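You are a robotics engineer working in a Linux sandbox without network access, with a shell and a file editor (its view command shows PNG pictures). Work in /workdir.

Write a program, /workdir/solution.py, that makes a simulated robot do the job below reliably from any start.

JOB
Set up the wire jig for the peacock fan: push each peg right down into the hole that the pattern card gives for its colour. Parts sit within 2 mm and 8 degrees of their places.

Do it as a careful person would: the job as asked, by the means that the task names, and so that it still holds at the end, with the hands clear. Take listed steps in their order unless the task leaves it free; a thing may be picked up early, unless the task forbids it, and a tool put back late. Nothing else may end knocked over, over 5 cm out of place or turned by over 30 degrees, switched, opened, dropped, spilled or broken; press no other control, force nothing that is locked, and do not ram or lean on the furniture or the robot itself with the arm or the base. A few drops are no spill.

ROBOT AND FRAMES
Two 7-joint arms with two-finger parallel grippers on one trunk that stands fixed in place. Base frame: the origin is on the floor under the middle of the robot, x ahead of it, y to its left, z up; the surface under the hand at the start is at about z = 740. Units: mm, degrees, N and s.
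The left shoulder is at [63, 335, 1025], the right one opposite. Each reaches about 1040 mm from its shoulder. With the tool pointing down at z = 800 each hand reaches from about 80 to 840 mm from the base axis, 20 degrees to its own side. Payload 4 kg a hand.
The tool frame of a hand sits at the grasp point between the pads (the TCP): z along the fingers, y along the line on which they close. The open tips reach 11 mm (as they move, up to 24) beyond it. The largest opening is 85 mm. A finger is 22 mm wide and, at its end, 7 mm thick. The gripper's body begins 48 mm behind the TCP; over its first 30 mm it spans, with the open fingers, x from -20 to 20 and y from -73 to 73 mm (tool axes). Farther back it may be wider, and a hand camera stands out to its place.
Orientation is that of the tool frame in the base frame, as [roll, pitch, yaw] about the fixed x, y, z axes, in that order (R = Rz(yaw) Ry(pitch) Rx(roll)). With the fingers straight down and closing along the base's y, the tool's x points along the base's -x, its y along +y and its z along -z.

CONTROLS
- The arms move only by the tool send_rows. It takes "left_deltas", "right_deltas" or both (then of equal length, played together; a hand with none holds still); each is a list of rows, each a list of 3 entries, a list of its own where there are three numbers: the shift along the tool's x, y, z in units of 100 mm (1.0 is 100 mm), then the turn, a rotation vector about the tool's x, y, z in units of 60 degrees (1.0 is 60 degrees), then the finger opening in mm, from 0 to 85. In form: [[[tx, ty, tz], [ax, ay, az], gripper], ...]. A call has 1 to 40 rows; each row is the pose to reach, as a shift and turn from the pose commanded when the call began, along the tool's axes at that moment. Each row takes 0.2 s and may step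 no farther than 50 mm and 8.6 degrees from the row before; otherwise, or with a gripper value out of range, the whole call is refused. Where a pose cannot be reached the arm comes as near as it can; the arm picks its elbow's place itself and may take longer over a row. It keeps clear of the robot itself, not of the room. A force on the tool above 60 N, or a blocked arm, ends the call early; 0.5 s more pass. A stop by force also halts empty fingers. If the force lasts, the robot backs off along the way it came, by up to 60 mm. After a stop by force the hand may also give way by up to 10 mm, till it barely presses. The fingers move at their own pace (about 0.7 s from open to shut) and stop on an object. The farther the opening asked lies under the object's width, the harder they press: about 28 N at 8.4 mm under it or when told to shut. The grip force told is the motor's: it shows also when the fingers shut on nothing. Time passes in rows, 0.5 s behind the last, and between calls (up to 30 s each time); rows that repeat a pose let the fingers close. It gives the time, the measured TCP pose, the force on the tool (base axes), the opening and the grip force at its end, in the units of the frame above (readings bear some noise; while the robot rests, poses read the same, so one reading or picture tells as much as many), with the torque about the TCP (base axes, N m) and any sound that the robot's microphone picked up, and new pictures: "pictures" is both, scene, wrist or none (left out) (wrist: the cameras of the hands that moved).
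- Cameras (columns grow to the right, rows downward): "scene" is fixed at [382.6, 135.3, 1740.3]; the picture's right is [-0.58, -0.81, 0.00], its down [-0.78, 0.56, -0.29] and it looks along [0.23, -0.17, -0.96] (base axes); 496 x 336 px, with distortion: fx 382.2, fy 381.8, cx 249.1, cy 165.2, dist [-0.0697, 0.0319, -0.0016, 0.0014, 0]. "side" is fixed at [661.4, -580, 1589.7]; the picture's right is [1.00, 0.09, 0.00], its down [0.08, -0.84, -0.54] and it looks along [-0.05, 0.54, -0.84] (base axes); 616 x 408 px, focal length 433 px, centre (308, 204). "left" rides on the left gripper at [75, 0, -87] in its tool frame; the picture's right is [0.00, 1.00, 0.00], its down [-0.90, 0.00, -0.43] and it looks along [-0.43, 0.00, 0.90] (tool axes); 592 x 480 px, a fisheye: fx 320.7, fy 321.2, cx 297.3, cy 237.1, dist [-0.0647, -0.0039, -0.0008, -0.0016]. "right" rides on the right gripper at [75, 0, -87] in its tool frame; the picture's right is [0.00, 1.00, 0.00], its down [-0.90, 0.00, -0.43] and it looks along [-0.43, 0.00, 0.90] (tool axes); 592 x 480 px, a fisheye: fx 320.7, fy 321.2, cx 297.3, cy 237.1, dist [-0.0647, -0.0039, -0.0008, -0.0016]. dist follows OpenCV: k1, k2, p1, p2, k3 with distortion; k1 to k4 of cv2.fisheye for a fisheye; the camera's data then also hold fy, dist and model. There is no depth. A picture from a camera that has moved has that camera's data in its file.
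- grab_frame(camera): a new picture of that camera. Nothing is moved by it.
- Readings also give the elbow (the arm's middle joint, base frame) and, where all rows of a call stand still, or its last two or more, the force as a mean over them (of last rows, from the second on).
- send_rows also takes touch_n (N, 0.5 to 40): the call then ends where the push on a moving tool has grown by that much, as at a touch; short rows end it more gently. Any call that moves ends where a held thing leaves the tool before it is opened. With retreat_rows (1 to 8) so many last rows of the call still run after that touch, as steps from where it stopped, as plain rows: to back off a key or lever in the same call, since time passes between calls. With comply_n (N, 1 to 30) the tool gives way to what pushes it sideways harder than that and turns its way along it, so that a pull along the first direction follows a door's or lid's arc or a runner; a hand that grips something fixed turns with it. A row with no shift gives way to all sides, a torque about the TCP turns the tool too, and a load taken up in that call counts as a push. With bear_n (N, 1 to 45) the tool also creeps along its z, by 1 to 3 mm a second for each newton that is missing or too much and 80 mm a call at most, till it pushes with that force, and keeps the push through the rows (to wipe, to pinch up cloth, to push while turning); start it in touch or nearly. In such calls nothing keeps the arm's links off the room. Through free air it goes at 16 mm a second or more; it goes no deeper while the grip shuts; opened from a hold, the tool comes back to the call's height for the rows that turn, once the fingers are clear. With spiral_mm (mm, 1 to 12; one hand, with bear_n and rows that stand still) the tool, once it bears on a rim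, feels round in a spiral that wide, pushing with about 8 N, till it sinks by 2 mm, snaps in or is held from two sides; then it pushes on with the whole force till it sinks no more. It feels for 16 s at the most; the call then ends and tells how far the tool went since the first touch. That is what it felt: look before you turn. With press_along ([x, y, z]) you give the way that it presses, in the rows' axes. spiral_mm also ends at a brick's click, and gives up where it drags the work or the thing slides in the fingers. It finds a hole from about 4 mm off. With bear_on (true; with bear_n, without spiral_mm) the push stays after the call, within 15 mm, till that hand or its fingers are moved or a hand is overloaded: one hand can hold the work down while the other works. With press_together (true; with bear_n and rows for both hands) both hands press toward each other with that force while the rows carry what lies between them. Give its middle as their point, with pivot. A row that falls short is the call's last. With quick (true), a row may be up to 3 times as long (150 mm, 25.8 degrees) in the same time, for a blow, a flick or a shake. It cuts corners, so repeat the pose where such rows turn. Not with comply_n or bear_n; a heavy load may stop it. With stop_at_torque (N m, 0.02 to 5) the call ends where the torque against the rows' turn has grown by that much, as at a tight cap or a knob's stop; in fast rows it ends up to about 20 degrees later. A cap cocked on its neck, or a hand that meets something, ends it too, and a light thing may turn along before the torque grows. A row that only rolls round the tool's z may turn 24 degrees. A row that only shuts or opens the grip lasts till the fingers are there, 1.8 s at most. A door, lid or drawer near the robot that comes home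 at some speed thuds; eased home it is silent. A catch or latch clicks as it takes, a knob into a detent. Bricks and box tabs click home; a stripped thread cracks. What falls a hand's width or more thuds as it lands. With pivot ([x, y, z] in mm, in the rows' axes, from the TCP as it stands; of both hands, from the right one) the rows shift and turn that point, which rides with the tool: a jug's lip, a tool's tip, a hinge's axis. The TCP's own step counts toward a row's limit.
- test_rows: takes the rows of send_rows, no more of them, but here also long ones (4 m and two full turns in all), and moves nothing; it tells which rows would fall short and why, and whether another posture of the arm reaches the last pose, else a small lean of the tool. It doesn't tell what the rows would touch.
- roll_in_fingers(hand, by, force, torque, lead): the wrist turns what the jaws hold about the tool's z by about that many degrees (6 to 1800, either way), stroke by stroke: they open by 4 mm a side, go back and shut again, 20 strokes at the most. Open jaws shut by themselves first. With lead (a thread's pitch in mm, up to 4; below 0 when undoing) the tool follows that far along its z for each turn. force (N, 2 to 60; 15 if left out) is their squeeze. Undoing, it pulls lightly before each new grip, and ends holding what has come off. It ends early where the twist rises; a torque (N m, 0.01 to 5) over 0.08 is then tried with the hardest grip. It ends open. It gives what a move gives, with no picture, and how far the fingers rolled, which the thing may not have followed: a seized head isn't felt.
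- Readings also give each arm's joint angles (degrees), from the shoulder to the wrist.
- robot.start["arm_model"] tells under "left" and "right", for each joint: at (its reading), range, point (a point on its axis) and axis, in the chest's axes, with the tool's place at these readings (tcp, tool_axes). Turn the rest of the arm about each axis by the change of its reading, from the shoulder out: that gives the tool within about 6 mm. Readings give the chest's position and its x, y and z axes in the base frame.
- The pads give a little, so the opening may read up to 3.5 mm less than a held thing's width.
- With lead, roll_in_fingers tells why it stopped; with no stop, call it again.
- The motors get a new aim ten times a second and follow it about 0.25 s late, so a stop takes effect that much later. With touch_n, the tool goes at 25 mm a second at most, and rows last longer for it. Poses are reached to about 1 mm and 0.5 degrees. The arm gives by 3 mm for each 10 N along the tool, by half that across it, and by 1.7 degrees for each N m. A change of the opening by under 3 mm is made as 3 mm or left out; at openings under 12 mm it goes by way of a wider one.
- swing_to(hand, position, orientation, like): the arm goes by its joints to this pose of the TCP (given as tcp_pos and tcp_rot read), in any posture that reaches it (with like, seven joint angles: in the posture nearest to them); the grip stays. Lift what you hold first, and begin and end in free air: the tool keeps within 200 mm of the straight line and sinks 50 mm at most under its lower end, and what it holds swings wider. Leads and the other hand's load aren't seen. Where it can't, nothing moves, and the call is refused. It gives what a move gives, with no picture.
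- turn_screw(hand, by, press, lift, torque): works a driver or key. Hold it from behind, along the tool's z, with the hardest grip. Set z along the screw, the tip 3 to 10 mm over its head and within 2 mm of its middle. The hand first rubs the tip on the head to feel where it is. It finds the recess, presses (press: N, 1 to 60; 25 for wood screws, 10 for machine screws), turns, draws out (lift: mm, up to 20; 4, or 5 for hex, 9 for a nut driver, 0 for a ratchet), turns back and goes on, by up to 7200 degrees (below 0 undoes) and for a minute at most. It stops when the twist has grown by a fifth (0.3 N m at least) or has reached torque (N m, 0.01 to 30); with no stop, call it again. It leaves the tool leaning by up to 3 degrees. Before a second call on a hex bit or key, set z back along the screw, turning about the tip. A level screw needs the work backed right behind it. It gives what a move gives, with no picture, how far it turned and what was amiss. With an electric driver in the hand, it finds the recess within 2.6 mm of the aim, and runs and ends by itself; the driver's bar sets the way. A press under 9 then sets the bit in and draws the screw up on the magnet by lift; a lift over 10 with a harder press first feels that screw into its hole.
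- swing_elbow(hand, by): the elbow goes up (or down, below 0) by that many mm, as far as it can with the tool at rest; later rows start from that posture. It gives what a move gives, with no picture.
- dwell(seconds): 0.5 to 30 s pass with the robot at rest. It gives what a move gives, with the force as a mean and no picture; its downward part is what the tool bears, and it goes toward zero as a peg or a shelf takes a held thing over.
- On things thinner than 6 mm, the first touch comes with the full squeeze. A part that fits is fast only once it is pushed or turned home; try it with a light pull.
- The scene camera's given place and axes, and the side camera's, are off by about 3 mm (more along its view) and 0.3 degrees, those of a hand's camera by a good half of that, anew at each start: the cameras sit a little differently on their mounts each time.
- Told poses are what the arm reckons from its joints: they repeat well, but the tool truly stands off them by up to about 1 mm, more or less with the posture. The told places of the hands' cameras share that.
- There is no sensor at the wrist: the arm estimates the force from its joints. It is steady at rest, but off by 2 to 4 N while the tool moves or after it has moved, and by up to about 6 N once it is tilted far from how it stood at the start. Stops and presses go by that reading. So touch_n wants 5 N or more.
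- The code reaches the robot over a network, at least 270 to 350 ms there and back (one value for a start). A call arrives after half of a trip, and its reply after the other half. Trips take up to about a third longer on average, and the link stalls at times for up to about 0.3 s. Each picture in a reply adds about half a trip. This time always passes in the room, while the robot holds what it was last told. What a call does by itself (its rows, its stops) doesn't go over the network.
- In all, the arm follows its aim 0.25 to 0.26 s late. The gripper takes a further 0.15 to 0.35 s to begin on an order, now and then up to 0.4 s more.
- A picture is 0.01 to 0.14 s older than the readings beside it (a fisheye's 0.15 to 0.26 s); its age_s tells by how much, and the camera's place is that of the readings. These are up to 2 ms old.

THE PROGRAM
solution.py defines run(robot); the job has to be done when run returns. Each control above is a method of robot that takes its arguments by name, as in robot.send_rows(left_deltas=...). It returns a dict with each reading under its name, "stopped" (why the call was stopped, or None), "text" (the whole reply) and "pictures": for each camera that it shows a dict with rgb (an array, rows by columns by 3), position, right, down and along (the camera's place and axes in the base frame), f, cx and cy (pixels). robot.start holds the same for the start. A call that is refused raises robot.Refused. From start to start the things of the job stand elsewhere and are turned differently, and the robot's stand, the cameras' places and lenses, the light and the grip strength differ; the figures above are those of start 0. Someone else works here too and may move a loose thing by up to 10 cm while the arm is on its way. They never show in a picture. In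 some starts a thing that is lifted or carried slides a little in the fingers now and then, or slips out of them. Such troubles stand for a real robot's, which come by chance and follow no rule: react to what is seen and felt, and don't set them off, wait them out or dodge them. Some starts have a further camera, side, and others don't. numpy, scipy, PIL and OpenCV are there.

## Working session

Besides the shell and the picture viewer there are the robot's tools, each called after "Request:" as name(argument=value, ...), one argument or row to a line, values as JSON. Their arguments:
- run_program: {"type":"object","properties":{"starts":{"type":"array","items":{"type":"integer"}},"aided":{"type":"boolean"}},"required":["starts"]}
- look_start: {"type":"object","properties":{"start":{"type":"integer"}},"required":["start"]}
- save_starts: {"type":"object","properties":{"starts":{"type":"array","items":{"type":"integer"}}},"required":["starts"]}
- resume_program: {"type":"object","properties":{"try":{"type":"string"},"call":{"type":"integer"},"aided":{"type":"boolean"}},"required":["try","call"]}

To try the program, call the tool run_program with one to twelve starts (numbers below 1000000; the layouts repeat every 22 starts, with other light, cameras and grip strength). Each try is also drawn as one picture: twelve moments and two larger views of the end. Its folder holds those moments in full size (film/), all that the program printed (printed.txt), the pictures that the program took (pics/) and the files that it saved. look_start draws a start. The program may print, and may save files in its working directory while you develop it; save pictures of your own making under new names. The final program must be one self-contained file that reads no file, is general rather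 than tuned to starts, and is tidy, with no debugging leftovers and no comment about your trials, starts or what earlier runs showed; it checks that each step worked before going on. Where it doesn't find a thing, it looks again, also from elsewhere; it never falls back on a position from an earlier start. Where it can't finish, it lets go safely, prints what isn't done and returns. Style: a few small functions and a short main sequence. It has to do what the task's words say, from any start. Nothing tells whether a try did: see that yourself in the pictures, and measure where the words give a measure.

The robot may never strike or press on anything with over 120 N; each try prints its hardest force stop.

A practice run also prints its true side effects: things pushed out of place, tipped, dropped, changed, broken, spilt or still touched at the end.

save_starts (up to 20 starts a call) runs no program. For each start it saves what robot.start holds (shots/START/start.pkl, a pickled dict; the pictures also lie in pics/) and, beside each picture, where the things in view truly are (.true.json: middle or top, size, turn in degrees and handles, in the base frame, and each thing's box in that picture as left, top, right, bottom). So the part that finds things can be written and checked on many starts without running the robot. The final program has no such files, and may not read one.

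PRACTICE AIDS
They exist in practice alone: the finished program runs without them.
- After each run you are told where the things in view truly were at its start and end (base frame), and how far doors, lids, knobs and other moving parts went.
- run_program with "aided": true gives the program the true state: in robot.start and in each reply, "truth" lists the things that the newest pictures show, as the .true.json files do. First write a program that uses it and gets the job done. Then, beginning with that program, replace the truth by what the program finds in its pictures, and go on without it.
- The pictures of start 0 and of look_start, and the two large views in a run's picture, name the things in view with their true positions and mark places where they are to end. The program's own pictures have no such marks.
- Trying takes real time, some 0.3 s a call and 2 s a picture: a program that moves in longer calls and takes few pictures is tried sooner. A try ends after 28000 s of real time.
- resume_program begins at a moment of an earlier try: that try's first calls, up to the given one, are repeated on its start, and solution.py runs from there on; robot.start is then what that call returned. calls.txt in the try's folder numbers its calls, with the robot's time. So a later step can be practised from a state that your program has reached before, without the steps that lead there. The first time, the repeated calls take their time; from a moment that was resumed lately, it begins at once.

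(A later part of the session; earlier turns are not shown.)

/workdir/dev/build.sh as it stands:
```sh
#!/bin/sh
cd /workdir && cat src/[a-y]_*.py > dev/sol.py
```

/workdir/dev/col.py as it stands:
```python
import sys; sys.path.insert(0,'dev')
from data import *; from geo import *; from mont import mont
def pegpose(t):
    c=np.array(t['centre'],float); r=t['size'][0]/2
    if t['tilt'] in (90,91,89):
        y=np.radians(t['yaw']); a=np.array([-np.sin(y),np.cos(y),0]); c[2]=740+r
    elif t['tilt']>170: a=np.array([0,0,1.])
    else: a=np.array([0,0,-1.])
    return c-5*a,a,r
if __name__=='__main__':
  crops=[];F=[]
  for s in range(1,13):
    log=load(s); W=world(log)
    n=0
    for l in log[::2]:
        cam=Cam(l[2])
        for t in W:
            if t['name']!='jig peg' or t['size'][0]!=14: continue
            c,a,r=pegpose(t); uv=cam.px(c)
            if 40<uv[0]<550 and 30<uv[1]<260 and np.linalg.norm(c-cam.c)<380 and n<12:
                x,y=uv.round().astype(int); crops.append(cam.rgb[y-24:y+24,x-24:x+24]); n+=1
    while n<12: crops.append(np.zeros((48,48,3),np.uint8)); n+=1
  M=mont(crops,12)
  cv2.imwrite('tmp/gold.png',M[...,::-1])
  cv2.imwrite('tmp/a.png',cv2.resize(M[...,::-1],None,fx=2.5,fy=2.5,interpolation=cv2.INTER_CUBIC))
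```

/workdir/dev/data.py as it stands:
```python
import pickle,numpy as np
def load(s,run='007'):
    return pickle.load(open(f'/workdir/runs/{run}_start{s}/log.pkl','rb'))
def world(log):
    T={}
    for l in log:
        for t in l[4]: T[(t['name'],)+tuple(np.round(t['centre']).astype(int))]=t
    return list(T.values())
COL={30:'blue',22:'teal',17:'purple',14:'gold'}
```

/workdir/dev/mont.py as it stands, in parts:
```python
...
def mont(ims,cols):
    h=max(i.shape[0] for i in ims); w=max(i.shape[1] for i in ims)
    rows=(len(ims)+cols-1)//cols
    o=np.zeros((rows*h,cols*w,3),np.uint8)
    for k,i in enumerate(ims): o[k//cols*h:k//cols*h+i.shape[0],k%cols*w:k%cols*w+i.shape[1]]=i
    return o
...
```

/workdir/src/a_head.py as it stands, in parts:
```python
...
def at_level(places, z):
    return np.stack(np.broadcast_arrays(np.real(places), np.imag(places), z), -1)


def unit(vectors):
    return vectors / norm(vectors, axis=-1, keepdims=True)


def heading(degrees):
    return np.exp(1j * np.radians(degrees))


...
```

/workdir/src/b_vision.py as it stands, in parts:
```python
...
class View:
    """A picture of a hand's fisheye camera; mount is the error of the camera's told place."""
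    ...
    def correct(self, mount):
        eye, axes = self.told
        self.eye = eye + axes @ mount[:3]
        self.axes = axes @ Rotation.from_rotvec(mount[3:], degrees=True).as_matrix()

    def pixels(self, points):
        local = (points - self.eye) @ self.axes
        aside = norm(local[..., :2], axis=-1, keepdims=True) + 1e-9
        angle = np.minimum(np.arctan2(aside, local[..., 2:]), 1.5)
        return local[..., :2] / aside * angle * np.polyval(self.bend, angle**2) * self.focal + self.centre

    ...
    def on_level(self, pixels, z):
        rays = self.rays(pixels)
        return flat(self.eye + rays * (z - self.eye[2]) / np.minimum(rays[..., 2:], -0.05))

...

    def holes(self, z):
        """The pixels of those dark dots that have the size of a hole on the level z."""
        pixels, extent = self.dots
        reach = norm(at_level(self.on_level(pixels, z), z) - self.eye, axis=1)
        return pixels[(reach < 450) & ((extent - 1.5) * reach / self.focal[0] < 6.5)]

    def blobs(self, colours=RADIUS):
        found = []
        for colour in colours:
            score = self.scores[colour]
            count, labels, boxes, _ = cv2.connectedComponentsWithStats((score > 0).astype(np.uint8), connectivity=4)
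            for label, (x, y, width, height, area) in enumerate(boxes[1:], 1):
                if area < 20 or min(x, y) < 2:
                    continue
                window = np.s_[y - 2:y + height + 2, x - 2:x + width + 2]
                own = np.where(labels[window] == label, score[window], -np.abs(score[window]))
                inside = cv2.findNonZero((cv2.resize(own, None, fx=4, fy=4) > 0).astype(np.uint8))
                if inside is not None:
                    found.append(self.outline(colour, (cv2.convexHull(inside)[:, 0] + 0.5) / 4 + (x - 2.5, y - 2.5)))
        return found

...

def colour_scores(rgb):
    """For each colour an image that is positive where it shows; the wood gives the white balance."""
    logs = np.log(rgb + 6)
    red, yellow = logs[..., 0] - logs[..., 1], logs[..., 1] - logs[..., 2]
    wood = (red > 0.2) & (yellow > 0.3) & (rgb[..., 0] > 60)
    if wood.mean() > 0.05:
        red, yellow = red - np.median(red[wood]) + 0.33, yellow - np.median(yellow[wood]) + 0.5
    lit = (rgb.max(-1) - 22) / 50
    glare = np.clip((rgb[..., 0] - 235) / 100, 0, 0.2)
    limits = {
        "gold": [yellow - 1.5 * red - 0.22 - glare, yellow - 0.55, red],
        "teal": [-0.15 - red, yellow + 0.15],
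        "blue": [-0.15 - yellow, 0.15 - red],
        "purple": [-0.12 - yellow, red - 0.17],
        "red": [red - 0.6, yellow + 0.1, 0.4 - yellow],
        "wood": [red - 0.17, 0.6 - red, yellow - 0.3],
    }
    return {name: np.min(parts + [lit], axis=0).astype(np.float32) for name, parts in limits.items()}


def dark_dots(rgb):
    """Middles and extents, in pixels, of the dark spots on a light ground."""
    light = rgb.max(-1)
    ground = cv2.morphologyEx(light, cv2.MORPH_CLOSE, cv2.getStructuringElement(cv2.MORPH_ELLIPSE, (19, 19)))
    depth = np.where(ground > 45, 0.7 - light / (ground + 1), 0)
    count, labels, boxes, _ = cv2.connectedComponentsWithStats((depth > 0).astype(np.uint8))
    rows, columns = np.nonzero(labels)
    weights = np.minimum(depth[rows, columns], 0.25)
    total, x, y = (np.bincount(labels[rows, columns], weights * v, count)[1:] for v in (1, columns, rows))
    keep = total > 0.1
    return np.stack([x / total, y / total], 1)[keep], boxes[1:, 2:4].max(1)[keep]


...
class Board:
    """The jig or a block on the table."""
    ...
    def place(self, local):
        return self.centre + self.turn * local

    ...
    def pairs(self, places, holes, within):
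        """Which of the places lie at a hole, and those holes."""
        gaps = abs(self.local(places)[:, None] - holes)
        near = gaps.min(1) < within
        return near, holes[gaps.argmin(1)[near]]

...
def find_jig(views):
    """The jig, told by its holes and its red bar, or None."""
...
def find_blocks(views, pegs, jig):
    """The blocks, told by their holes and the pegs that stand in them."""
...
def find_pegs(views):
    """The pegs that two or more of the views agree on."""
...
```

```bash
cd /workdir && cat > dev/t_peg.py <<'E'
import sys,time; sys.path.insert(0,'dev')
from data import *; from sol import *
from col import pegpose
M=pickle.load(open('tmp/mounts.pkl','rb'))
def match(p,W):
    T=[(np.linalg.norm(pegpose(t)[0]-p.centre),i) for i,t in enumerate(W) if t['name']=='jig peg' and COL[t['size'][0]]==p.colour]
    d,i=min(T); 
    if d>12: return None,None,None
    c,a,r=pegpose(W[i]); return i,p.centre-c,np.degrees(np.arccos(np.clip(a@p.axis,-1,1)))
E=[];E2=[]
for s in range(1,13):
    log=load(s); W=world(log); J=[t for t in W if t['name']=='wire jig'][0]
    for h,sg in(('left',1),('right',-1)):
        V=[View(l[2],M[s,h]) for l in log if l[1]==h and l[0]=='over']
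        t0=time.time(); P=find_pegs(V); t1=time.time()
        jig=find_jig(V); B=find_blocks(V,P,jig) if jig else []
        got=set(); msg=[]
        for p in P:
            i,e,a=match(p,W)
            if i is None: msg.append(f"FALSE {p.colour} {p.centre.round()} m{p.misfit:.2f} n{p.n}"); continue
            got.add(i)
            if (W[i]['centre'][1]-J['centre'][1])*sg<0: continue
            E.append([*e,a,p.misfit])
            if a>10 or np.linalg.norm(e)>4: msg.append(f"BAD {p.colour} {p.centre.round()} e{e.round(1)} a{a:.0f} m{p.misfit:.2f} n{p.n}")
        for i,t in enumerate(W):
            if t['name']=='jig peg' and (t['centre'][1]-J['centre'][1])*sg>0 and i not in got: msg.append(f"MISS {t['size'][0]} {t['centre']} {t['tilt']}")
        TB=[complex(*t['centre'][:2])for t in W if t['name']=='peg block']
        print(s,h,f'{t1-t0:.1f}s',None if not jig else np.round(jig.centre-complex(*J['centre'][:2]),1),[round(min(abs(b.centre-c) for c in TB),1) for b in B],msg)
        L=[l for l in log if l[1]==h and l[0] in('far','near')]
        for a,b in zip(L[::2],L[1::2]):
            V=[View(a[2],M[s,h]),View(b[2],M[s,h])]; P=find_pegs(V)
            spot=V[0].eye+230*V[0].axes[:,2]
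            P2=[p for p in P if np.linalg.norm(p.centre-spot)<20]
            if not P2: print('   close MISS',spot.round()); continue
            i,e,an=match(P2[0],W); E2.append([*e,an,P2[0].misfit])
            if an>6 or np.linalg.norm(e)>4: print('   close BAD',P2[0].colour,spot.round(),e.round(1),round(an),round(P2[0].misfit,2))
for X in (E,E2):
    X=np.array(X); X=X[X[:,3]<10]; print(len(X),X.mean(0).round(2),X.std(0).round(2),np.abs(X).max(0).round(2))
E
python3 dev/t_peg.py
```

```text
1 left 0.1s (1.3-0j) [] ['MISS 30.0 [633.0, 170.0, 762.0] 0']
   close MISS [584. 229. 754.]
   close BAD gold [749. 112. 747.] [-1.3 -0.5  4.2] 0 0.06
1 right 0.1s (1+0.4j) [np.float64(1.5)] ['BAD teal [ 522. -379.  755.] e[1.8 0.5 4.1] a1 m0.29 n2']
   close MISS [ 568. -327.  740.]
   close MISS [ 527. -325.  732.]
2 left 0.1s (0.9+1j) [] ['MISS 30.0 [635.0, 185.0, 762.0] 0']
   close MISS [550. 163. 751.]
   close BAD gold [663.  92. 755.] [-0.7  0.8  4.6] 0 0.16
2 right 0.1s (-0.7+0.3j) [np.float64(1.7)] ['BAD teal [ 701. -177.  753.] e[-2.8  9.8  2.3] a179 m0.35 n3', 'MISS 22.0 [485.0, -394.0, 756.0] 180', 'MISS 17.0 [570.0, -191.0, 748.0] 90']
   close BAD teal [ 700. -180.  752.] [-2.6  9.8 -0.1] 179 0.14
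   close MISS [ 556. -310.  737.]
   close MISS [ 507. -314.  727.]
3 left 0.1s (0.8-0.5j) [np.float64(0.8)] ['MISS 17.0 [572.0, 431.0, 748.0] 90']
   close MISS [586. 397. 740.]
3 right 0.1s None [] ['BAD teal [ 583. -208.  772.] e[0.  2.5 4.9] a0 m0.57 n3', 'BAD purple [588. -54. 753.] e[1.1 2.  4.3] a0 m0.58 n3', 'MISS 14.0 [638.0, -215.0, 762.0] 0', 'MISS 22.0 [643.0, -163.0, 762.0] 0']
   close MISS [ 555. -139.  752.]
4 left 0.1s (0.8-0j) [np.float64(0.8)] ['MISS 22.0 [629.0, 144.0, 756.0] 0']
4 right 0.1s (-1.2-0.5j) [np.float64(1.7)] ['BAD teal [ 632. -372.  752.] e[ -2.6 -11.2   0.9] a180 m0.17 n3', 'BAD teal [ 729. -159.  754.] e[-2.1 -1.   3.4] a1 m0.41 n3', 'BAD purple [ 648. -207.  771.] e[-1.7 -0.2  3.6] a0 m0.49 n3']
   close BAD teal [ 631. -368.  752.] [ -2.8 -10.9  -0.1] 179 0.13
5 left 0.1s (0.2-4.2j) [np.float64(2.8)] ['MISS 22.0 [618.0, 124.0, 756.0] 180', 'MISS 22.0 [825.0, 276.0, 751.0] 91']
   close MISS [616. 122. 756.]
   close BAD teal [824. 274. 752.] [ 9.5 -2.1  5. ] 180 0.56
5 right 0.1s (-0.9+1.4j) [np.float64(1.3)] []
6 left 0.1s (1.3+1j) [] ['BAD purple [650. 330. 751.] e[-0.4 10.1  2. ] a180 m0.31 n3', 'MISS 30.0 [632.0, 216.0, 762.0] 0']
   close BAD purple [651. 328. 752.] [-0.8  9.8  1.5] 180 0.13
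6 right 0.1s (-0.9+2j) [] ['BAD purple [ 579. -213.  772.] e[-0.9  0.1  5.2] a0 m0.44 n3', 'BAD purple [ 741. -387.  745.] e[ 3.9 -9.  -3.4] a180 m0.48 n3', 'MISS 22.0 [687.0, -150.0, 751.0] 91', 'MISS 22.0 [509.0, -298.0, 751.0] 91']
   close MISS [ 688. -154.  756.]
   close MISS [ 562. -252.  738.]
   close MISS [ 738. -386.  751.]
7 left 0.1s (-2-2.4j) [] ['BAD teal [804. 252. 751.] e[ 9.9 -2.  -0.3] a176 m0.45 n3', 'BAD blue [689. 212. 771.] e[-1.  -1.6  4. ] a0 m0.51 n3', 'BAD gold [579. 274. 750.] e[-10.2  -1.3   2.8] a179 m0.22 n2', 'MISS 22.0 [640.0, 157.0, 762.0] 0']
   close MISS [592. 244. 745.]
   close BAD teal [797. 252. 748.] [8.8 0.4 1.3] 178 0.52
7 right 0.1s (-0.3+2.7j) [np.float64(3.0)] ['BAD teal [ 797. -219.  750.] e[10.6  2.1 -0.6] a179 m0.29 n3', 'BAD gold [ 630. -262.  770.] e[-0.4  2.8  2.9] a0 m0.33 n2', 'MISS 17.0 [593.0, -187.0, 756.0] 0']
   close BAD teal [ 790. -219.  752.] [11.   2.6  0.5] 180 0.12
   close BAD purple [ 592. -185.  757.] [0.4 2.8 2.9] 0 0.39
8 left 0.1s (1.3+2.9j) [np.float64(2.5)] ['FALSE purple [704. 401. 750.] m0.29 n3', 'BAD gold [587. 347. 747.] e[-9.   3.1  0.3] a179 m0.35 n3', 'BAD teal [637. 241. 771.] e[1.2 2.4 3.7] a0 m0.43 n3', 'MISS 30.0 [695.0, 287.0, 762.0] 0', 'MISS 17.0 [703.0, 392.0, 748.0] 90']
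   close MISS [600. 317. 746.]Traceback (most recent call last):
  File "/workdir/dev/t_peg.py", line 35, in <module>
    i,e,an=match(P2[0],W); E2.append([*e,an,P2[0].misfit])
                                     ^^^^^^^^^^^^^^^^^^^^
TypeError: Value after * must be an iterable, not NoneType
```

```bash
cd /workdir && cat > dev/vis.py <<'E'
import sys,time; sys.path.insert(0,'dev')
from data import *; from sol import *; from mont import mont
from col import pegpose
def hull(v,c,a,r):
    e=unit(np.cross(a,[0.3,0.5,0.81])); f=np.cross(a,e); t=np.linspace(0,6.283,40)
    ring=r*(np.outer(np.cos(t),e)+np.outer(np.sin(t),f))
    return v.pixels(np.concatenate([c+11*a+ring,c-11*a+ring]))
def crop(v,raw,c,colour,models,k=5,n=32):
    x,y=v.pixels(c[None])[0].round().astype(int)
    pad=lambda im:cv2.getRectSubPix(im,(2*n+1,2*n+1),(float(x),float(y)))
    im=cv2.resize(pad(raw[...,::-1].copy()),None,fx=k,fy=k,interpolation=cv2.INTER_CUBIC)
    sc=cv2.resize(pad(v.scores[colour]),None,fx=k,fy=k)>0
    cs,_=cv2.findContours(sc.astype(np.uint8),cv2.RETR_LIST,cv2.CHAIN_APPROX_NONE); cv2.drawContours(im,cs,-1,(255,255,255),1)
    for (cc,a,r),col in models:
        p=(hull(v,cc,a,r)-[x-n,y-n]+.5)*k-.5
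        cv2.polylines(im,[cv2.convexHull(p.round().astype(np.int32))],True,col,1)
        q=((v.pixels(np.array([cc+11*a,cc+21*a]))-[x-n,y-n]+.5)*k-.5).round().astype(int); cv2.line(im,tuple(q[0].tolist()),tuple(q[1].tolist()),col,1)
    return im
if __name__=='__main__':
    M=pickle.load(open('tmp/mounts.pkl','rb'))
    ims=[]
    for s,h,c in eval(sys.argv[1]):
        log=load(s); W=world(log); t=min((t for t in W if t['name']=='jig peg'),key=lambda t:np.linalg.norm(np.array(t['centre'][:2])-c))
        L=[l for l in log if l[1]==h and l[0]=='over']; V=[View(l[2],M[s,h]) for l in L]; P=find_pegs(V)
        m=[(pegpose(t),(0,255,0))]+[((p.centre,p.axis,p.radius),(0,0,255)) for p in P if np.linalg.norm(p.centre[:2]-c)<20]
        ims+=[crop(v,l[2]['rgb'],pegpose(t)[0],COL[t['size'][0]],m,5,27) for v,l in zip(V,L)]
    cv2.imwrite('tmp/a.png',mont(ims,6))
E
python3 dev/vis.py "[(1,'left',(633,170)),(2,'right',(485,-394)),(2,'right',(570,-191)),(3,'right',(638,-215)),(3,'right',(643,-163)),(4,'left',(629,144)),(5,'left',(825,276)),(6,'right',(579,-213)),(6,'right',(687,-150)),(6,'right',(509,-298))]"
```

```text
(no output)
```

View /workdir/tmp/a.png

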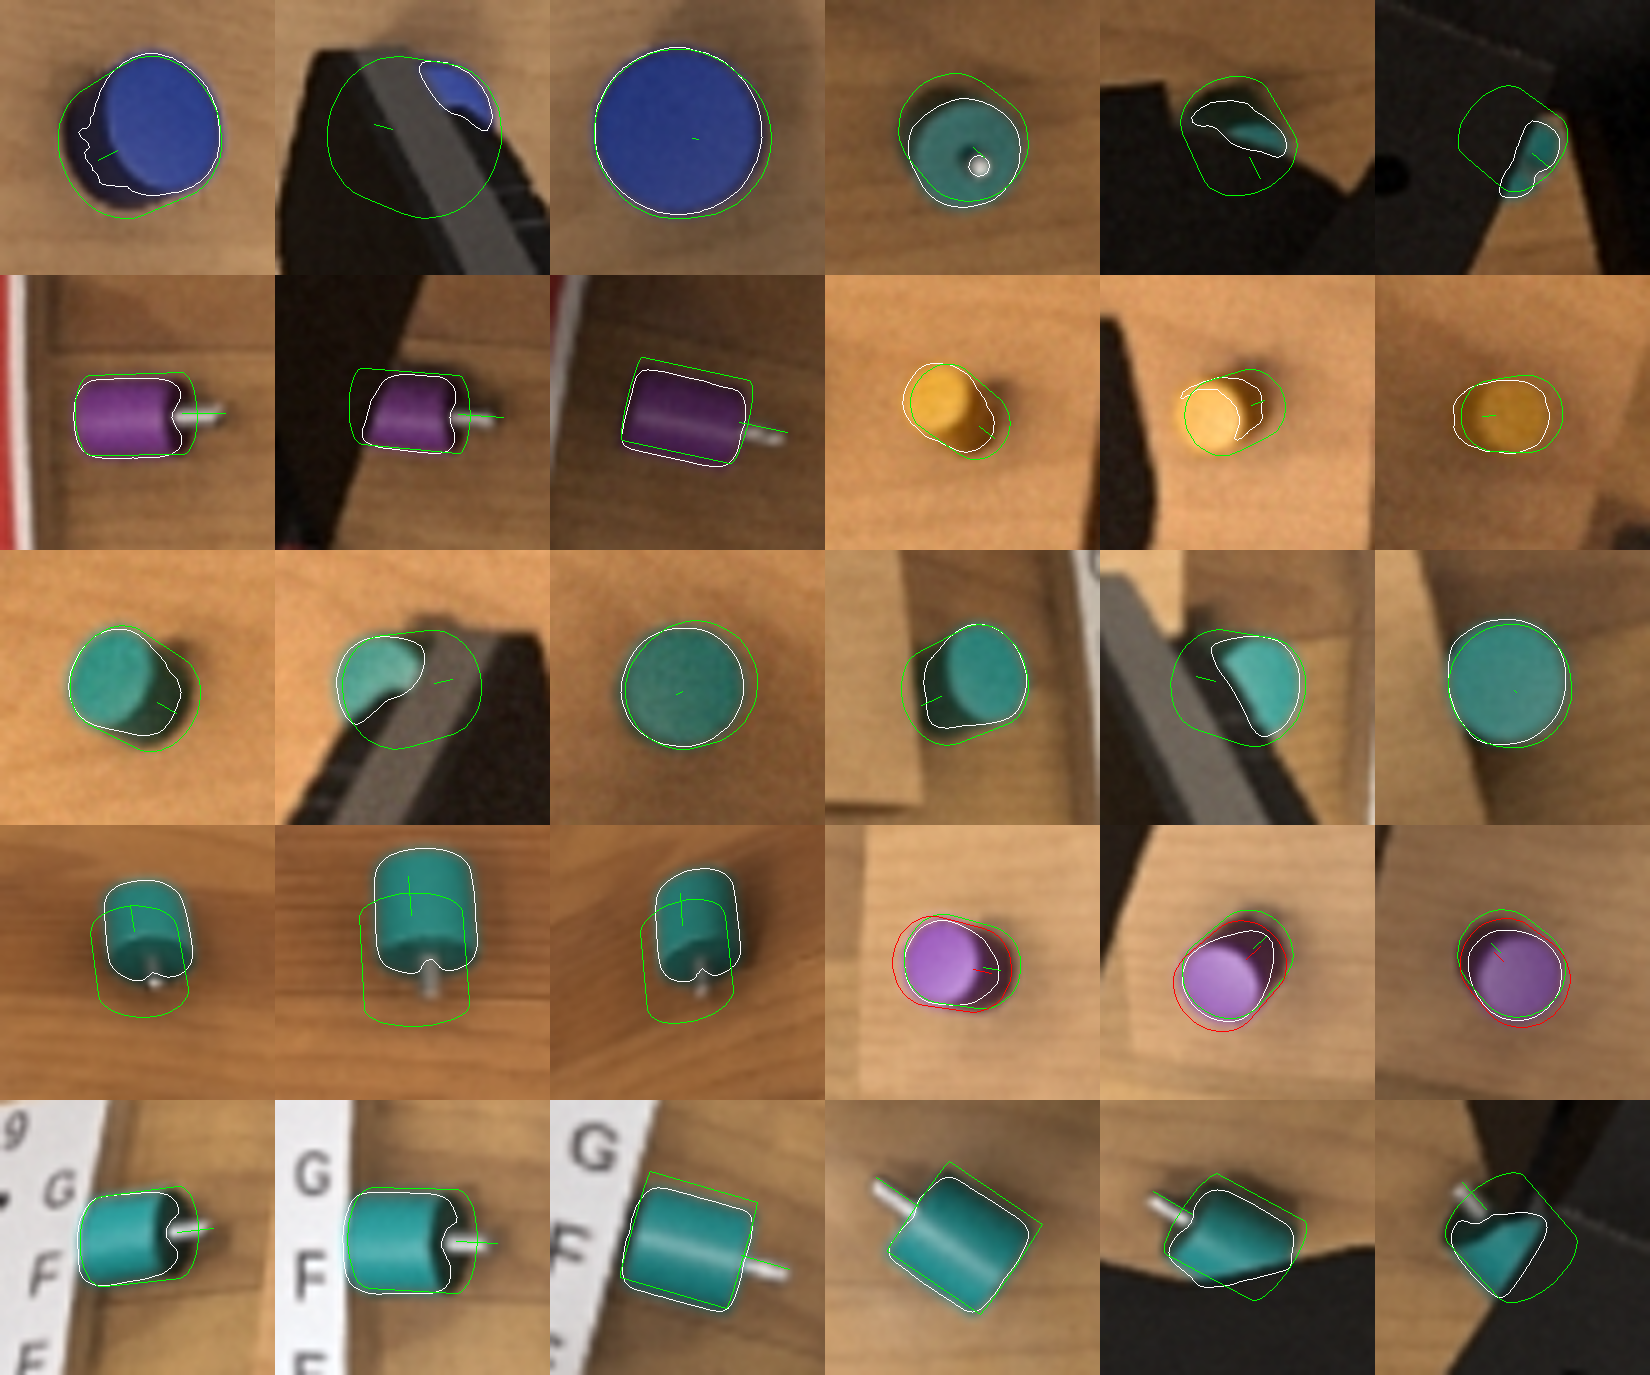

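```bash
cd /workdir && python3 - <<'E'
import re
s=open('src/b_vision.py').read()
a=s.index('def colour_scores'); b=s.index('def dark_dots')
s=s[:a]+'''def disc(radius):
    return cv2.getStructuringElement(cv2.MORPH_ELLIPSE, (2 * radius + 1, 2 * radius + 1))


def colour_scores(rgb):
    """For each colour an image that is positive where it shows; the wood gives the white balance."""
    logs = np.log(rgb + 6)
    red, yellow = logs[..., 0] - logs[..., 1], logs[..., 1] - logs[..., 2]
    wood = (red > 0.2) & (yellow > 0.3) & (rgb[..., 0] > 60)
    if wood.mean() > 0.05:
        red, yellow = red - np.median(red[wood]) + 0.33, yellow - np.median(yellow[wood]) + 0.5
    green, light = yellow - 1.5 * red, rgb.max(-1)

    def near(mask, radius):
        return cv2.dilate((mask & (light > 30)).astype(np.float32), disc(radius)) - 0.5

    def rising(image, least):
        return image - np.maximum(least, 0.35 * cv2.dilate(image, disc(2)))

    bar = (red > 0.7) & (yellow > 0)
    limits = {
        "gold": [near((green > 0.3) & (yellow > 0.65) & (red > 0), 4), rising(green, 0.2), yellow - 0.5, red],
        "teal": [near((red < -0.3) & (yellow > -0.15), 6), rising(green, 0.17), 0.25 - red, 0.55 - yellow],
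        "blue": [near((yellow < -0.3) & (red < 0.1), 8), np.clip((100 - light) / 100, -0.1, 0.3) - yellow, 0.3 - red],
        "purple": [near((yellow < -0.2) & (red > 0.3), 6), rising(-green, 0.25), -near(bar, 2)],
        "red": [red - 0.6, yellow + 0.1, 0.4 - yellow],
        "wood": [red - 0.17, 0.6 - red, yellow - 0.3],
    }
    return {name: np.min(parts, axis=0) for name, parts in limits.items()}


'''+s[b:]
s=s.replace("cv2.getStructuringElement(cv2.MORPH_ELLIPSE, (19, 19))","disc(9)")
s=s.replace('''                if area < 20 or min(x, y) < 2:
                    continue
''','''                if area < 20 or not self.clear(np.array([(x, y), (x + width, y + height), (x, y + height)])).all():
                    continue
''')
s=s.replace('''    def holes(self, z):''','''    def clear(self, pixels):
        """Whether the pixels are in the picture and not behind the open fingers."""
        offset = (pixels - self.centre) / self.focal
        aside, down = abs(offset[..., 0]), offset[..., 1]
        inside = (pixels > 2).all(-1) & (pixels[..., 0] < self.rgb.shape[1] - 2) & (np.hypot(aside, down) < 0.95)
        return inside & ((down < 0.13) | (down < 0.55) & (aside < 0.29))

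    def holes(self, z):''')
open('src/b_vision.py','w').write(s)
s=open('dev/col.py').read()
E
cat > dev/t_peg.py <<'E'
import sys,time; sys.path.insert(0,'dev')
from data import *; from sol import *
from col import pegpose
M=pickle.load(open('tmp/mounts.pkl','rb'))
def match(p,W):
    T=[(np.linalg.norm(t['centre']-(p.centre+5*p.axis)),i) for i,t in enumerate(W) if t['name']=='jig peg' and COL[t['size'][0]]==p.colour]
    d,i=min(T); 
    if d>14: return None,None,None
    c,a,r=pegpose(W[i]); c=c+5*a
    return i,p.centre+5*p.axis-c,np.degrees(np.arccos(np.clip(abs(a@p.axis),-1,1)))
E=[];E2=[]
for s in range(1,13):
    log=load(s); W=world(log); J=[t for t in W if t['name']=='wire jig'][0]
    for h,sg in(('left',1),('right',-1)):
        V=[View(l[2],M[s,h]) for l in log if l[1]==h and l[0]=='over']
        t0=time.time(); P=find_pegs(V); t1=time.time()
        jig=find_jig(V); B=find_blocks(V,P,jig) if jig else []
        got=set(); msg=[]
        for p in P:
            i,e,a=match(p,W)
            if i is None: msg.append(f"FALSE {p.colour} {p.centre.round()} m{p.misfit:.2f} n{p.n}"); continue
            got.add(i)
            if (W[i]['centre'][1]-J['centre'][1])*sg<0: continue
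            E.append([*e,a,p.misfit])
            if a>10 or np.linalg.norm(e)>5: msg.append(f"BAD {p.colour} {p.centre.round()} e{e.round(1)} a{a:.0f} m{p.misfit:.2f} n{p.n}")
        for i,t in enumerate(W):
            if t['name']=='jig peg' and (t['centre'][1]-J['centre'][1])*sg>0 and i not in got and sum(v.clear(v.pixels(np.array(t['centre'])+[[-14,14,0],[-14,-14,0]])).all() for v in V)>1: msg.append(f"MISS {t['size'][0]} {t['centre']} {t['tilt']}")
        TB=[complex(*t['centre'][:2])for t in W if t['name']=='peg block']
        print(s,h,None if not jig else np.round(jig.centre-complex(*J['centre'][:2]),1),[float(round(min(abs(b.centre-c) for c in TB),1)) for b in B],msg)
        L=[l for l in log if l[1]==h and l[0] in('far','near')]
        for a,b in zip(L[::2],L[1::2]):
            V=[View(a[2],M[s,h]),View(b[2],M[s,h])]; P=find_pegs(V)
            spot=V[1].eye+190*V[1].axes[:,2]+[20,0,0]
            P2=[p for p in P if np.linalg.norm(p.centre-spot)<25]
            if not P2: print('   close MISS',spot.round()); continue
            i,e,an=match(P2[0],W)
            if i is None: print('   close FALSE',P2[0]); continue
            E2.append([*e,an,P2[0].misfit])
            if an>6 or np.linalg.norm(e)>4: print('   close BAD',P2[0].colour,spot.round(),e.round(1),round(an),round(P2[0].misfit,2))
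for X in (E,E2):
    X=np.array(X); X=X[X[:,3]<10]; print(len(X),X.mean(0).round(2),X.std(0).round(2),np.abs(X).max(0).round(2))
E
dev/build.sh; python3 dev/t_peg.py
python3 dev/vis.py "[(1,'left',(633,170)),(2,'right',(485,-394)),(2,'right',(570,-191)),(3,'right',(638,-215)),(3,'right',(643,-163)),(4,'left',(629,144)),(5,'left',(825,276)),(6,'right',(579,-213)),(6,'right',(687,-150)),(6,'right',(509,-298))]"
```

```text
1 left (1.3-0j) [1.0] []
   close BAD gold [748. 112. 747.] [-1.3 -0.5  4.6] 0 0.08
1 right (1+0.4j) [1.5] ['MISS 22.0 [525.0, -380.0, 751.0] 91']
   close MISS [ 525. -381.  752.]
2 left (0.9+1j) [1.0] ['MISS 30.0 [635.0, 185.0, 762.0] 0', 'MISS 22.0 [711.0, 276.0, 756.0] 0']
   close BAD gold [664.  94. 754.] [-0.7  0.8  4.6] 0 0.15
2 right (-0.7+0.3j) [1.7] []
   close MISS [ 483. -392.  756.]
3 left (0.8-0.5j) [0.9] []
   close BAD purple [572. 429. 749.] [-1.1 -1.2  3.9] 0 0.22
3 right None [] ['MISS 17.0 [587.0, -61.0, 748.0] 90']
4 left (0.8-0j) [0.8] []
4 right (-1.2-0.5j) [1.7] []
5 left (0.2-4.2j) [2.8] ['MISS 22.0 [825.0, 276.0, 751.0] 91']
   close BAD teal [618. 123. 757.] [-1.  -2.  -4.4] 0 0.56
   close BAD teal [825. 274. 751.] [-0.6 -2.4  4.8] 0 0.55
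5 right (-0.9+1.4j) [1.3] []
6 left (1.3+1j) [] ['MISS 30.0 [632.0, 216.0, 762.0] 0']
6 right (-0.9+2j) [] ['MISS 22.0 [687.0, -150.0, 751.0] 91']
   close MISS [ 689. -155.  754.]
   close MISS [ 511. -302.  755.]
   close MISS [ 740. -387.  752.]
7 left (-2-2.4j) [2.1] []
7 right (-0.3+2.7j) [3.0] ['MISS 14.0 [630.0, -265.0, 762.0] 0']
8 left (1.3+2.9j) [2.4] []
   close BAD gold [590. 346. 748.] [0.  2.  3.9] 0 0.14
8 right (-2.4-0.9j) [3.0] []
   close MISS [ 552. -289.  750.]
9 left (-0.2-1.1j) [1.3] []
9 right (1.2+0.9j) [1.6] ['MISS 14.0 [630.0, -265.0, 762.0] 0']
10 left (1-0.1j) [0.4] ['MISS 30.0 [621.0, 171.0, 762.0] 0']
10 right (-1-0.2j) [1.1] []
11 left None [] ['BAD teal [770. 352. 751.] e[ 3.8 -0.9 -0.2] a50 m0.50 n3']
   close BAD teal [760. 350. 750.] [ 1.3 -0.6  2.9] 50 0.11
11 right (2+0.9j) [2.1] []
12 left (1.9+1j) [2.1] []
12 right (-0.1+3.9j) [2.9] []
   close BAD purple [ 586. -140.  747.] [-1.   2.   3.9] 0 0.18
149 [0.17 0.3  1.34 0.16 0.27] [1.41 1.34 1.2  0.61 0.11] [3.95 3.54 4.45 5.   0.58]
64 [-0.24  0.09  1.35  0.27  0.19] [1.15 1.15 1.76 0.73 0.12] [2.93 2.99 4.8  4.   0.56]
```

View /workdir/tmp/a.png

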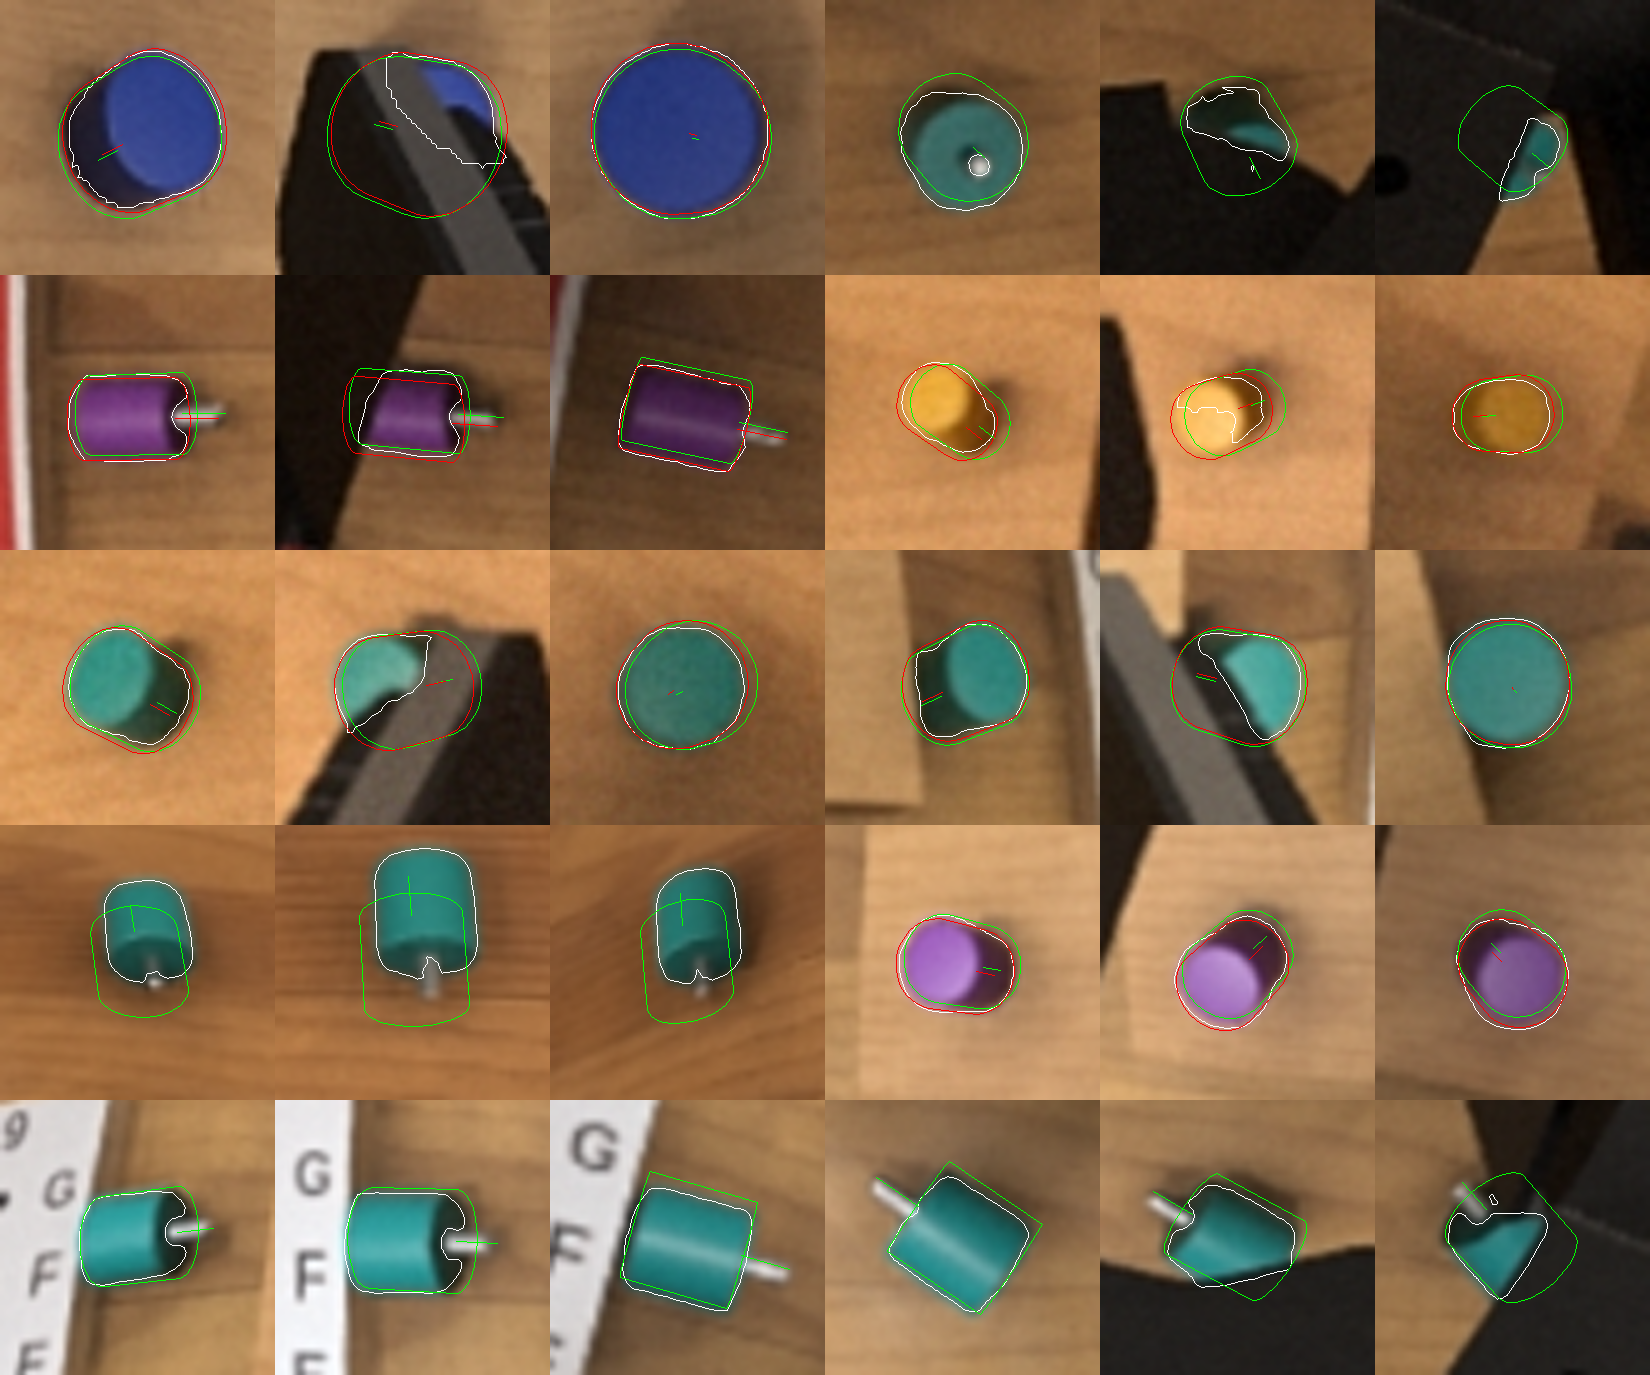

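```bash
cd /workdir && cat > dev/t_pnp.py <<'E'
import sys,time; sys.path.insert(0,'dev')
from data import *; from sol import *
np.set_printoptions(suppress=True,linewidth=200)
for s,h in ((6,'right'),(7,'left'),(5,'left'),(1,'right')):
    log=load(s); W=world(log); J=[t for t in W if t['name']=='wire jig'][0]
    TJ=Board(complex(*J['centre'][:2]),heading(J['yaw']))
    D=[]
    for l in log:
        if l[1]!=h: continue
        v=View(l[2],np.zeros(6)); j=find_jig([v])
        if j is None: continue
        px=v.holes(JIG_TOP); n,o=j.pairs(v.on_level(px,JIG_TOP),JIG_HOLES,2.5)
        if n.sum()<45: continue
        D.append((l,v,px[n],at_level(TJ.place(o),JIG_TOP)))
    f0,c0,b0=D[0][1].focal.copy(),D[0][1].centre.copy(),D[0][1].bend.copy()
    for free in (0,1):
        def mis(x):
            e=[x[-5:]*(1e-3 if free else 100)]
            for i,(l,v,px,P) in enumerate(D):
                v.correct(x[6*i:6*i+6]); v.focal=f0+x[-5:-3]; v.centre=c0+x[-3:-1]; v.bend=b0+[0,0,0,x[-1]/100,0]; e.append((v.pixels(P)-px).ravel())
            return np.concatenate(e)
        r=least_squares(mis,np.zeros(6*len(D)+5))
        print(s,h,'free',free,'rms',np.std(r.fun).round(3),r.x[-5:].round(2))
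        if free:
          for i,(l,v,px,P) in enumerate(D): print('  ',l[0],r.x[6*i:6*i+6].round(2),len(px),l[2]['age_s'],l[3][h+'_tcp_rot'],np.round(l[3][h+'_joint angles']))
print({k:v for k,v in l[2].items() if k!='rgb'})
E
python3 dev/t_pnp.py
```

```text
6 right free 0 rms 0.066 [ 0. -0.  0.  0.  0.]
6 right free 1 rms 0.065 [-0.49 -0.54  0.24  0.09  0.15]
   over [-0.34 -2.48 -3.05  0.01  0.49 -0.24] 63 0.205 [-179.9, -29.8, 15.1] [ 18.  24.  -4. 105.  12.  22. -16.]
   jig [-0.58 -2.17 -2.96  0.02  0.31 -0.41] 63 0.215 [179.7, -5.1, 29.2] [26. 51. -7. 54.  6. 70. -3.]
   jig [ 0.35 -1.43 -2.8  -0.1   0.28 -0.22] 63 0.204 [-179.8, -24.8, -11.1] [ 52.  42.  18.  87.  11.  37. -59.]
   jig [ 1.03 -2.95 -2.51  0.11  0.55 -0.22] 59 0.209 [-179.8, -44.9, 29.5] [ 48.  42.  28. 126.  28. -34. -35.]
   jig [ 1.69 -2.62 -2.81  0.03  0.24 -0.26] 63 0.199 [179.9, -25.1, 69.1] [-18.  64. -71.  85.  56.  51.  12.]
   far [ 1.38 -2.56 -2.61  0.03  0.47 -0.2 ] 49 0.199 [179.8, -41.7, 8.4] [ 14.  31.   4. 145.   1. -38.  -3.]
7 left free 0 rms 0.064 [ 0. -0. -0.  0. -0.]
7 left free 1 rms 0.064 [ 1.11  1.18 -0.03  0.41 -0.28]
   over [ 0.18  1.49  1.22 -0.04  0.07 -0.21] 63 0.242 [-179.8, -30.2, -15.0] [ 19.  24.  -2. 105.  12.  21. -16.]
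   jig [ 1.63  0.41  2.15 -0.25  0.06  0.01] 63 0.224 [179.7, -4.7, -29.8] [ 26.  63. -10.  29.   8.  84.  -1.]
   jig [ 0.46  0.63  1.63 -0.13  0.01 -0.14] 62 0.227 [-179.8, -24.8, -69.4] [  2.  52. -31.  71.   8.  44.  46.]
   jig [-0.64  1.26  1.91 -0.11 -0.04 -0.24] 62 0.242 [179.8, -45.2, -28.9] [ 20.  43. -11. 114. -14. -22.  18.]
   jig [ 1.55  0.77  1.05 -0.26  0.07 -0.12] 63 0.23 [180.0, -24.9, 10.5] [ 65.  56.  52.  74. -32.  48. -28.]
5 left free 0 rms 0.124 [ 0. -0. -0. -0. -0.]
5 left free 1 rms 0.123 [-0.16 -0.27 -0.83 -0.36  0.02]
   over [ 0.55  1.11  1.3   0.11 -0.17 -0.1 ] 63 0.236 [-179.8, -30.1, -15.3] [ 20.  23.  -2. 106.  10.  21. -14.]
   jig [ 0.73 -0.05  1.4  -0.09 -0.1   0.06] 63 0.239 [-179.9, -4.9, -29.4] [27. 63. -9. 29.  8. 84. -2.]
   jig [ 1.05  1.42  0.67  0.05 -0.18 -0.06] 63 0.217 [-179.7, -25.5, -69.4] [  2.  52. -31.  72.   7.  43.  47.]
   jig [-0.55  0.85  0.83 -0.01 -0.26 -0.07] 63 0.237 [179.7, -44.8, -29.3] [ 20.  44. -12. 113. -14. -22.  19.]
   jig [ 0.94 -1.32 -0.05 -0.17 -0.24 -0.11] 62 0.214 [-179.5, -25.0, 10.6] [ 66.  58.  55.  74. -35.  49. -27.]
   far [-0.4   1.46  1.11  0.01 -0.28 -0.12] 63 0.236 [180.0, -49.9, -21.0] [  4.  39. -21. 137. -11. -45.  18.]
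   near [ 0.36  0.68  0.39  0.03 -0.24 -0.16] 63 0.223 [180.0, -25.0, -20.7] [ 28.  34.  11. 111. -31.  12.  29.]
1 right free 0 rms 0.1 [-0.  0.  0.  0. -0.]
1 right free 1 rms 0.099 [-1.65 -1.71  0.48  0.06  0.2 ]
   over [ 0.42  0.88  0.28 -0.09  0.2  -0.19] 56 0.178 [-179.9, -29.7, -0.4] [ -3.  13.  -4. 121.   4.  16.  -4.]
   over [-0.18  2.07  0.74 -0.08  0.18 -0.16] 62 0.152 [179.7, -30.4, 14.8] [ 21.  23.  -0. 106.  10.  21. -15.]
   jig [-0.99  2.33  1.8  -0.07  0.21 -0.22] 63 0.182 [-179.9, -4.8, 24.9] [ 19.  48. -10.  60.   8.  68.  -3.]
   jig [ 0.66  2.07  0.29 -0.1   0.1  -0.16] 62 0.178 [-180.0, -25.2, -16.1] [ 48.  40.  18.  91.  15.  35. -63.]
   jig [-0.11  1.88  0.02 -0.15  0.05 -0.15] 62 0.152 [-179.8, -44.9, 24.3] [ 47.  43.  34. 129.  30. -38. -39.]
   jig [-0.77  1.43  0.33 -0.08  0.02 -0.18] 63 0.182 [-179.9, -25.2, 64.3] [ 27.  42.  28.  91. 124. -50. -86.]
   far [-0.55  1.32  0.01 -0.14  0.19 -0.19] 51 0.177 [-179.9, -50.3, 13.0] [ 37.  44.  35. 127.  26. -42. -37.]
   near [-1.    1.86 -0.59  0.02  0.38 -0.18] 53 0.159 [179.8, -25.1, 13.1] [ -6.  44. -29.  97.  53.  25. -44.]
   far [ 0.36  0.93 -0.1  -0.07  0.24 -0.15] 62 0.182 [-179.9, -43.1, -1.1] [ -45.   75.  -86.  145.  126.   86. -107.]
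   near [ 0.18  1.48 -0.35 -0.16  0.29 -0.14] 59 0.17 [179.8, -25.2, 8.6] [-41.  65. -86. 129.  99.  68. -86.]
{'position': array([ 526.1, -262.3,  946.6]), 'right': array([ 0.1484, -0.9889,  0.0033]), 'down': array([-0.9889, -0.1484,  0.0034]), 'along': array([-0.0028, -0.0037, -1.    ]), 'f': 320.7, 'cx': 297.3, 'cy': 237.1, 'fy': 321.2, 'dist': array([-0.0647, -0.0039, -0.0008, -0.0016]), 'model': 'fisheye', 'age_s': 0.17}
```

```bash
cd /workdir && cat > dev/t_card0.py <<'E'
import sys,time; sys.path.insert(0,'dev')
from data import *; from sol import *
np.set_printoptions(suppress=True,linewidth=200)
log=load(0,'005'); l=log[15]; v=View(l[2],np.zeros(6))
print([t for t in (l[4] or []) if t['name']=='pattern card'])
im=l[2]['rgb'][...,::-1].copy(); im=cv2.resize(im,None,fx=2,fy=2,interpolation=cv2.INTER_CUBIC)
for (x,y),e in zip(*v.dots): cv2.circle(im,(int(2*x+.5),int(2*y+.5)),int(e),(0,255,0),1)
cv2.imwrite('tmp/a.png',im)
for s in range(1,13):
    print([(t['centre'],t['size'],t['yaw'],t['foot_top_z']) for t in world(load(s)) if t['name']=='pattern card'])
E
python3 dev/t_card0.py
```

```text
[{'name': 'pattern card', 'centre': [940.0, -2.0, 873.0], 'size': [420.0, 193.0, 265.0], 'yaw': -89.0, 'tilt': 0, 'foot_top_z': [740.0, 1005.0]}]
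[([893.0, -104.0, 873.0], [420.0, 193.0, 265.0], -90.0, [740.0, 1005.0])]
[([839.0, -45.0, 873.0], [420.0, 193.0, 265.0], -91.0, [740.0, 1005.0])]
[([856.0, 118.0, 873.0], [420.0, 193.0, 265.0], -90.0, [740.0, 1005.0])]
[([921.0, -39.0, 873.0], [420.0, 193.0, 265.0], -89.0, [740.0, 1005.0])]
[([936.0, -79.0, 873.0], [420.0, 193.0, 265.0], -93.0, [740.0, 1005.0])]
[([879.0, -52.0, 873.0], [420.0, 193.0, 265.0], -92.0, [740.0, 1005.0])]
[([932.0, -43.0, 873.0], [420.0, 193.0, 265.0], -90.0, [740.0, 1005.0])]
[([934.0, 45.0, 873.0], [420.0, 193.0, 265.0], -89.0, [740.0, 1005.0])]
[([939.0, -92.0, 873.0], [420.0, 193.0, 265.0], -89.0, [740.0, 1005.0])]
[([876.0, -140.0, 873.0], [420.0, 193.0, 265.0], -94.0, [740.0, 1005.0])]
[([884.0, -13.0, 873.0], [420.0, 193.0, 265.0], -91.0, [740.0, 1005.0])]
[]
```

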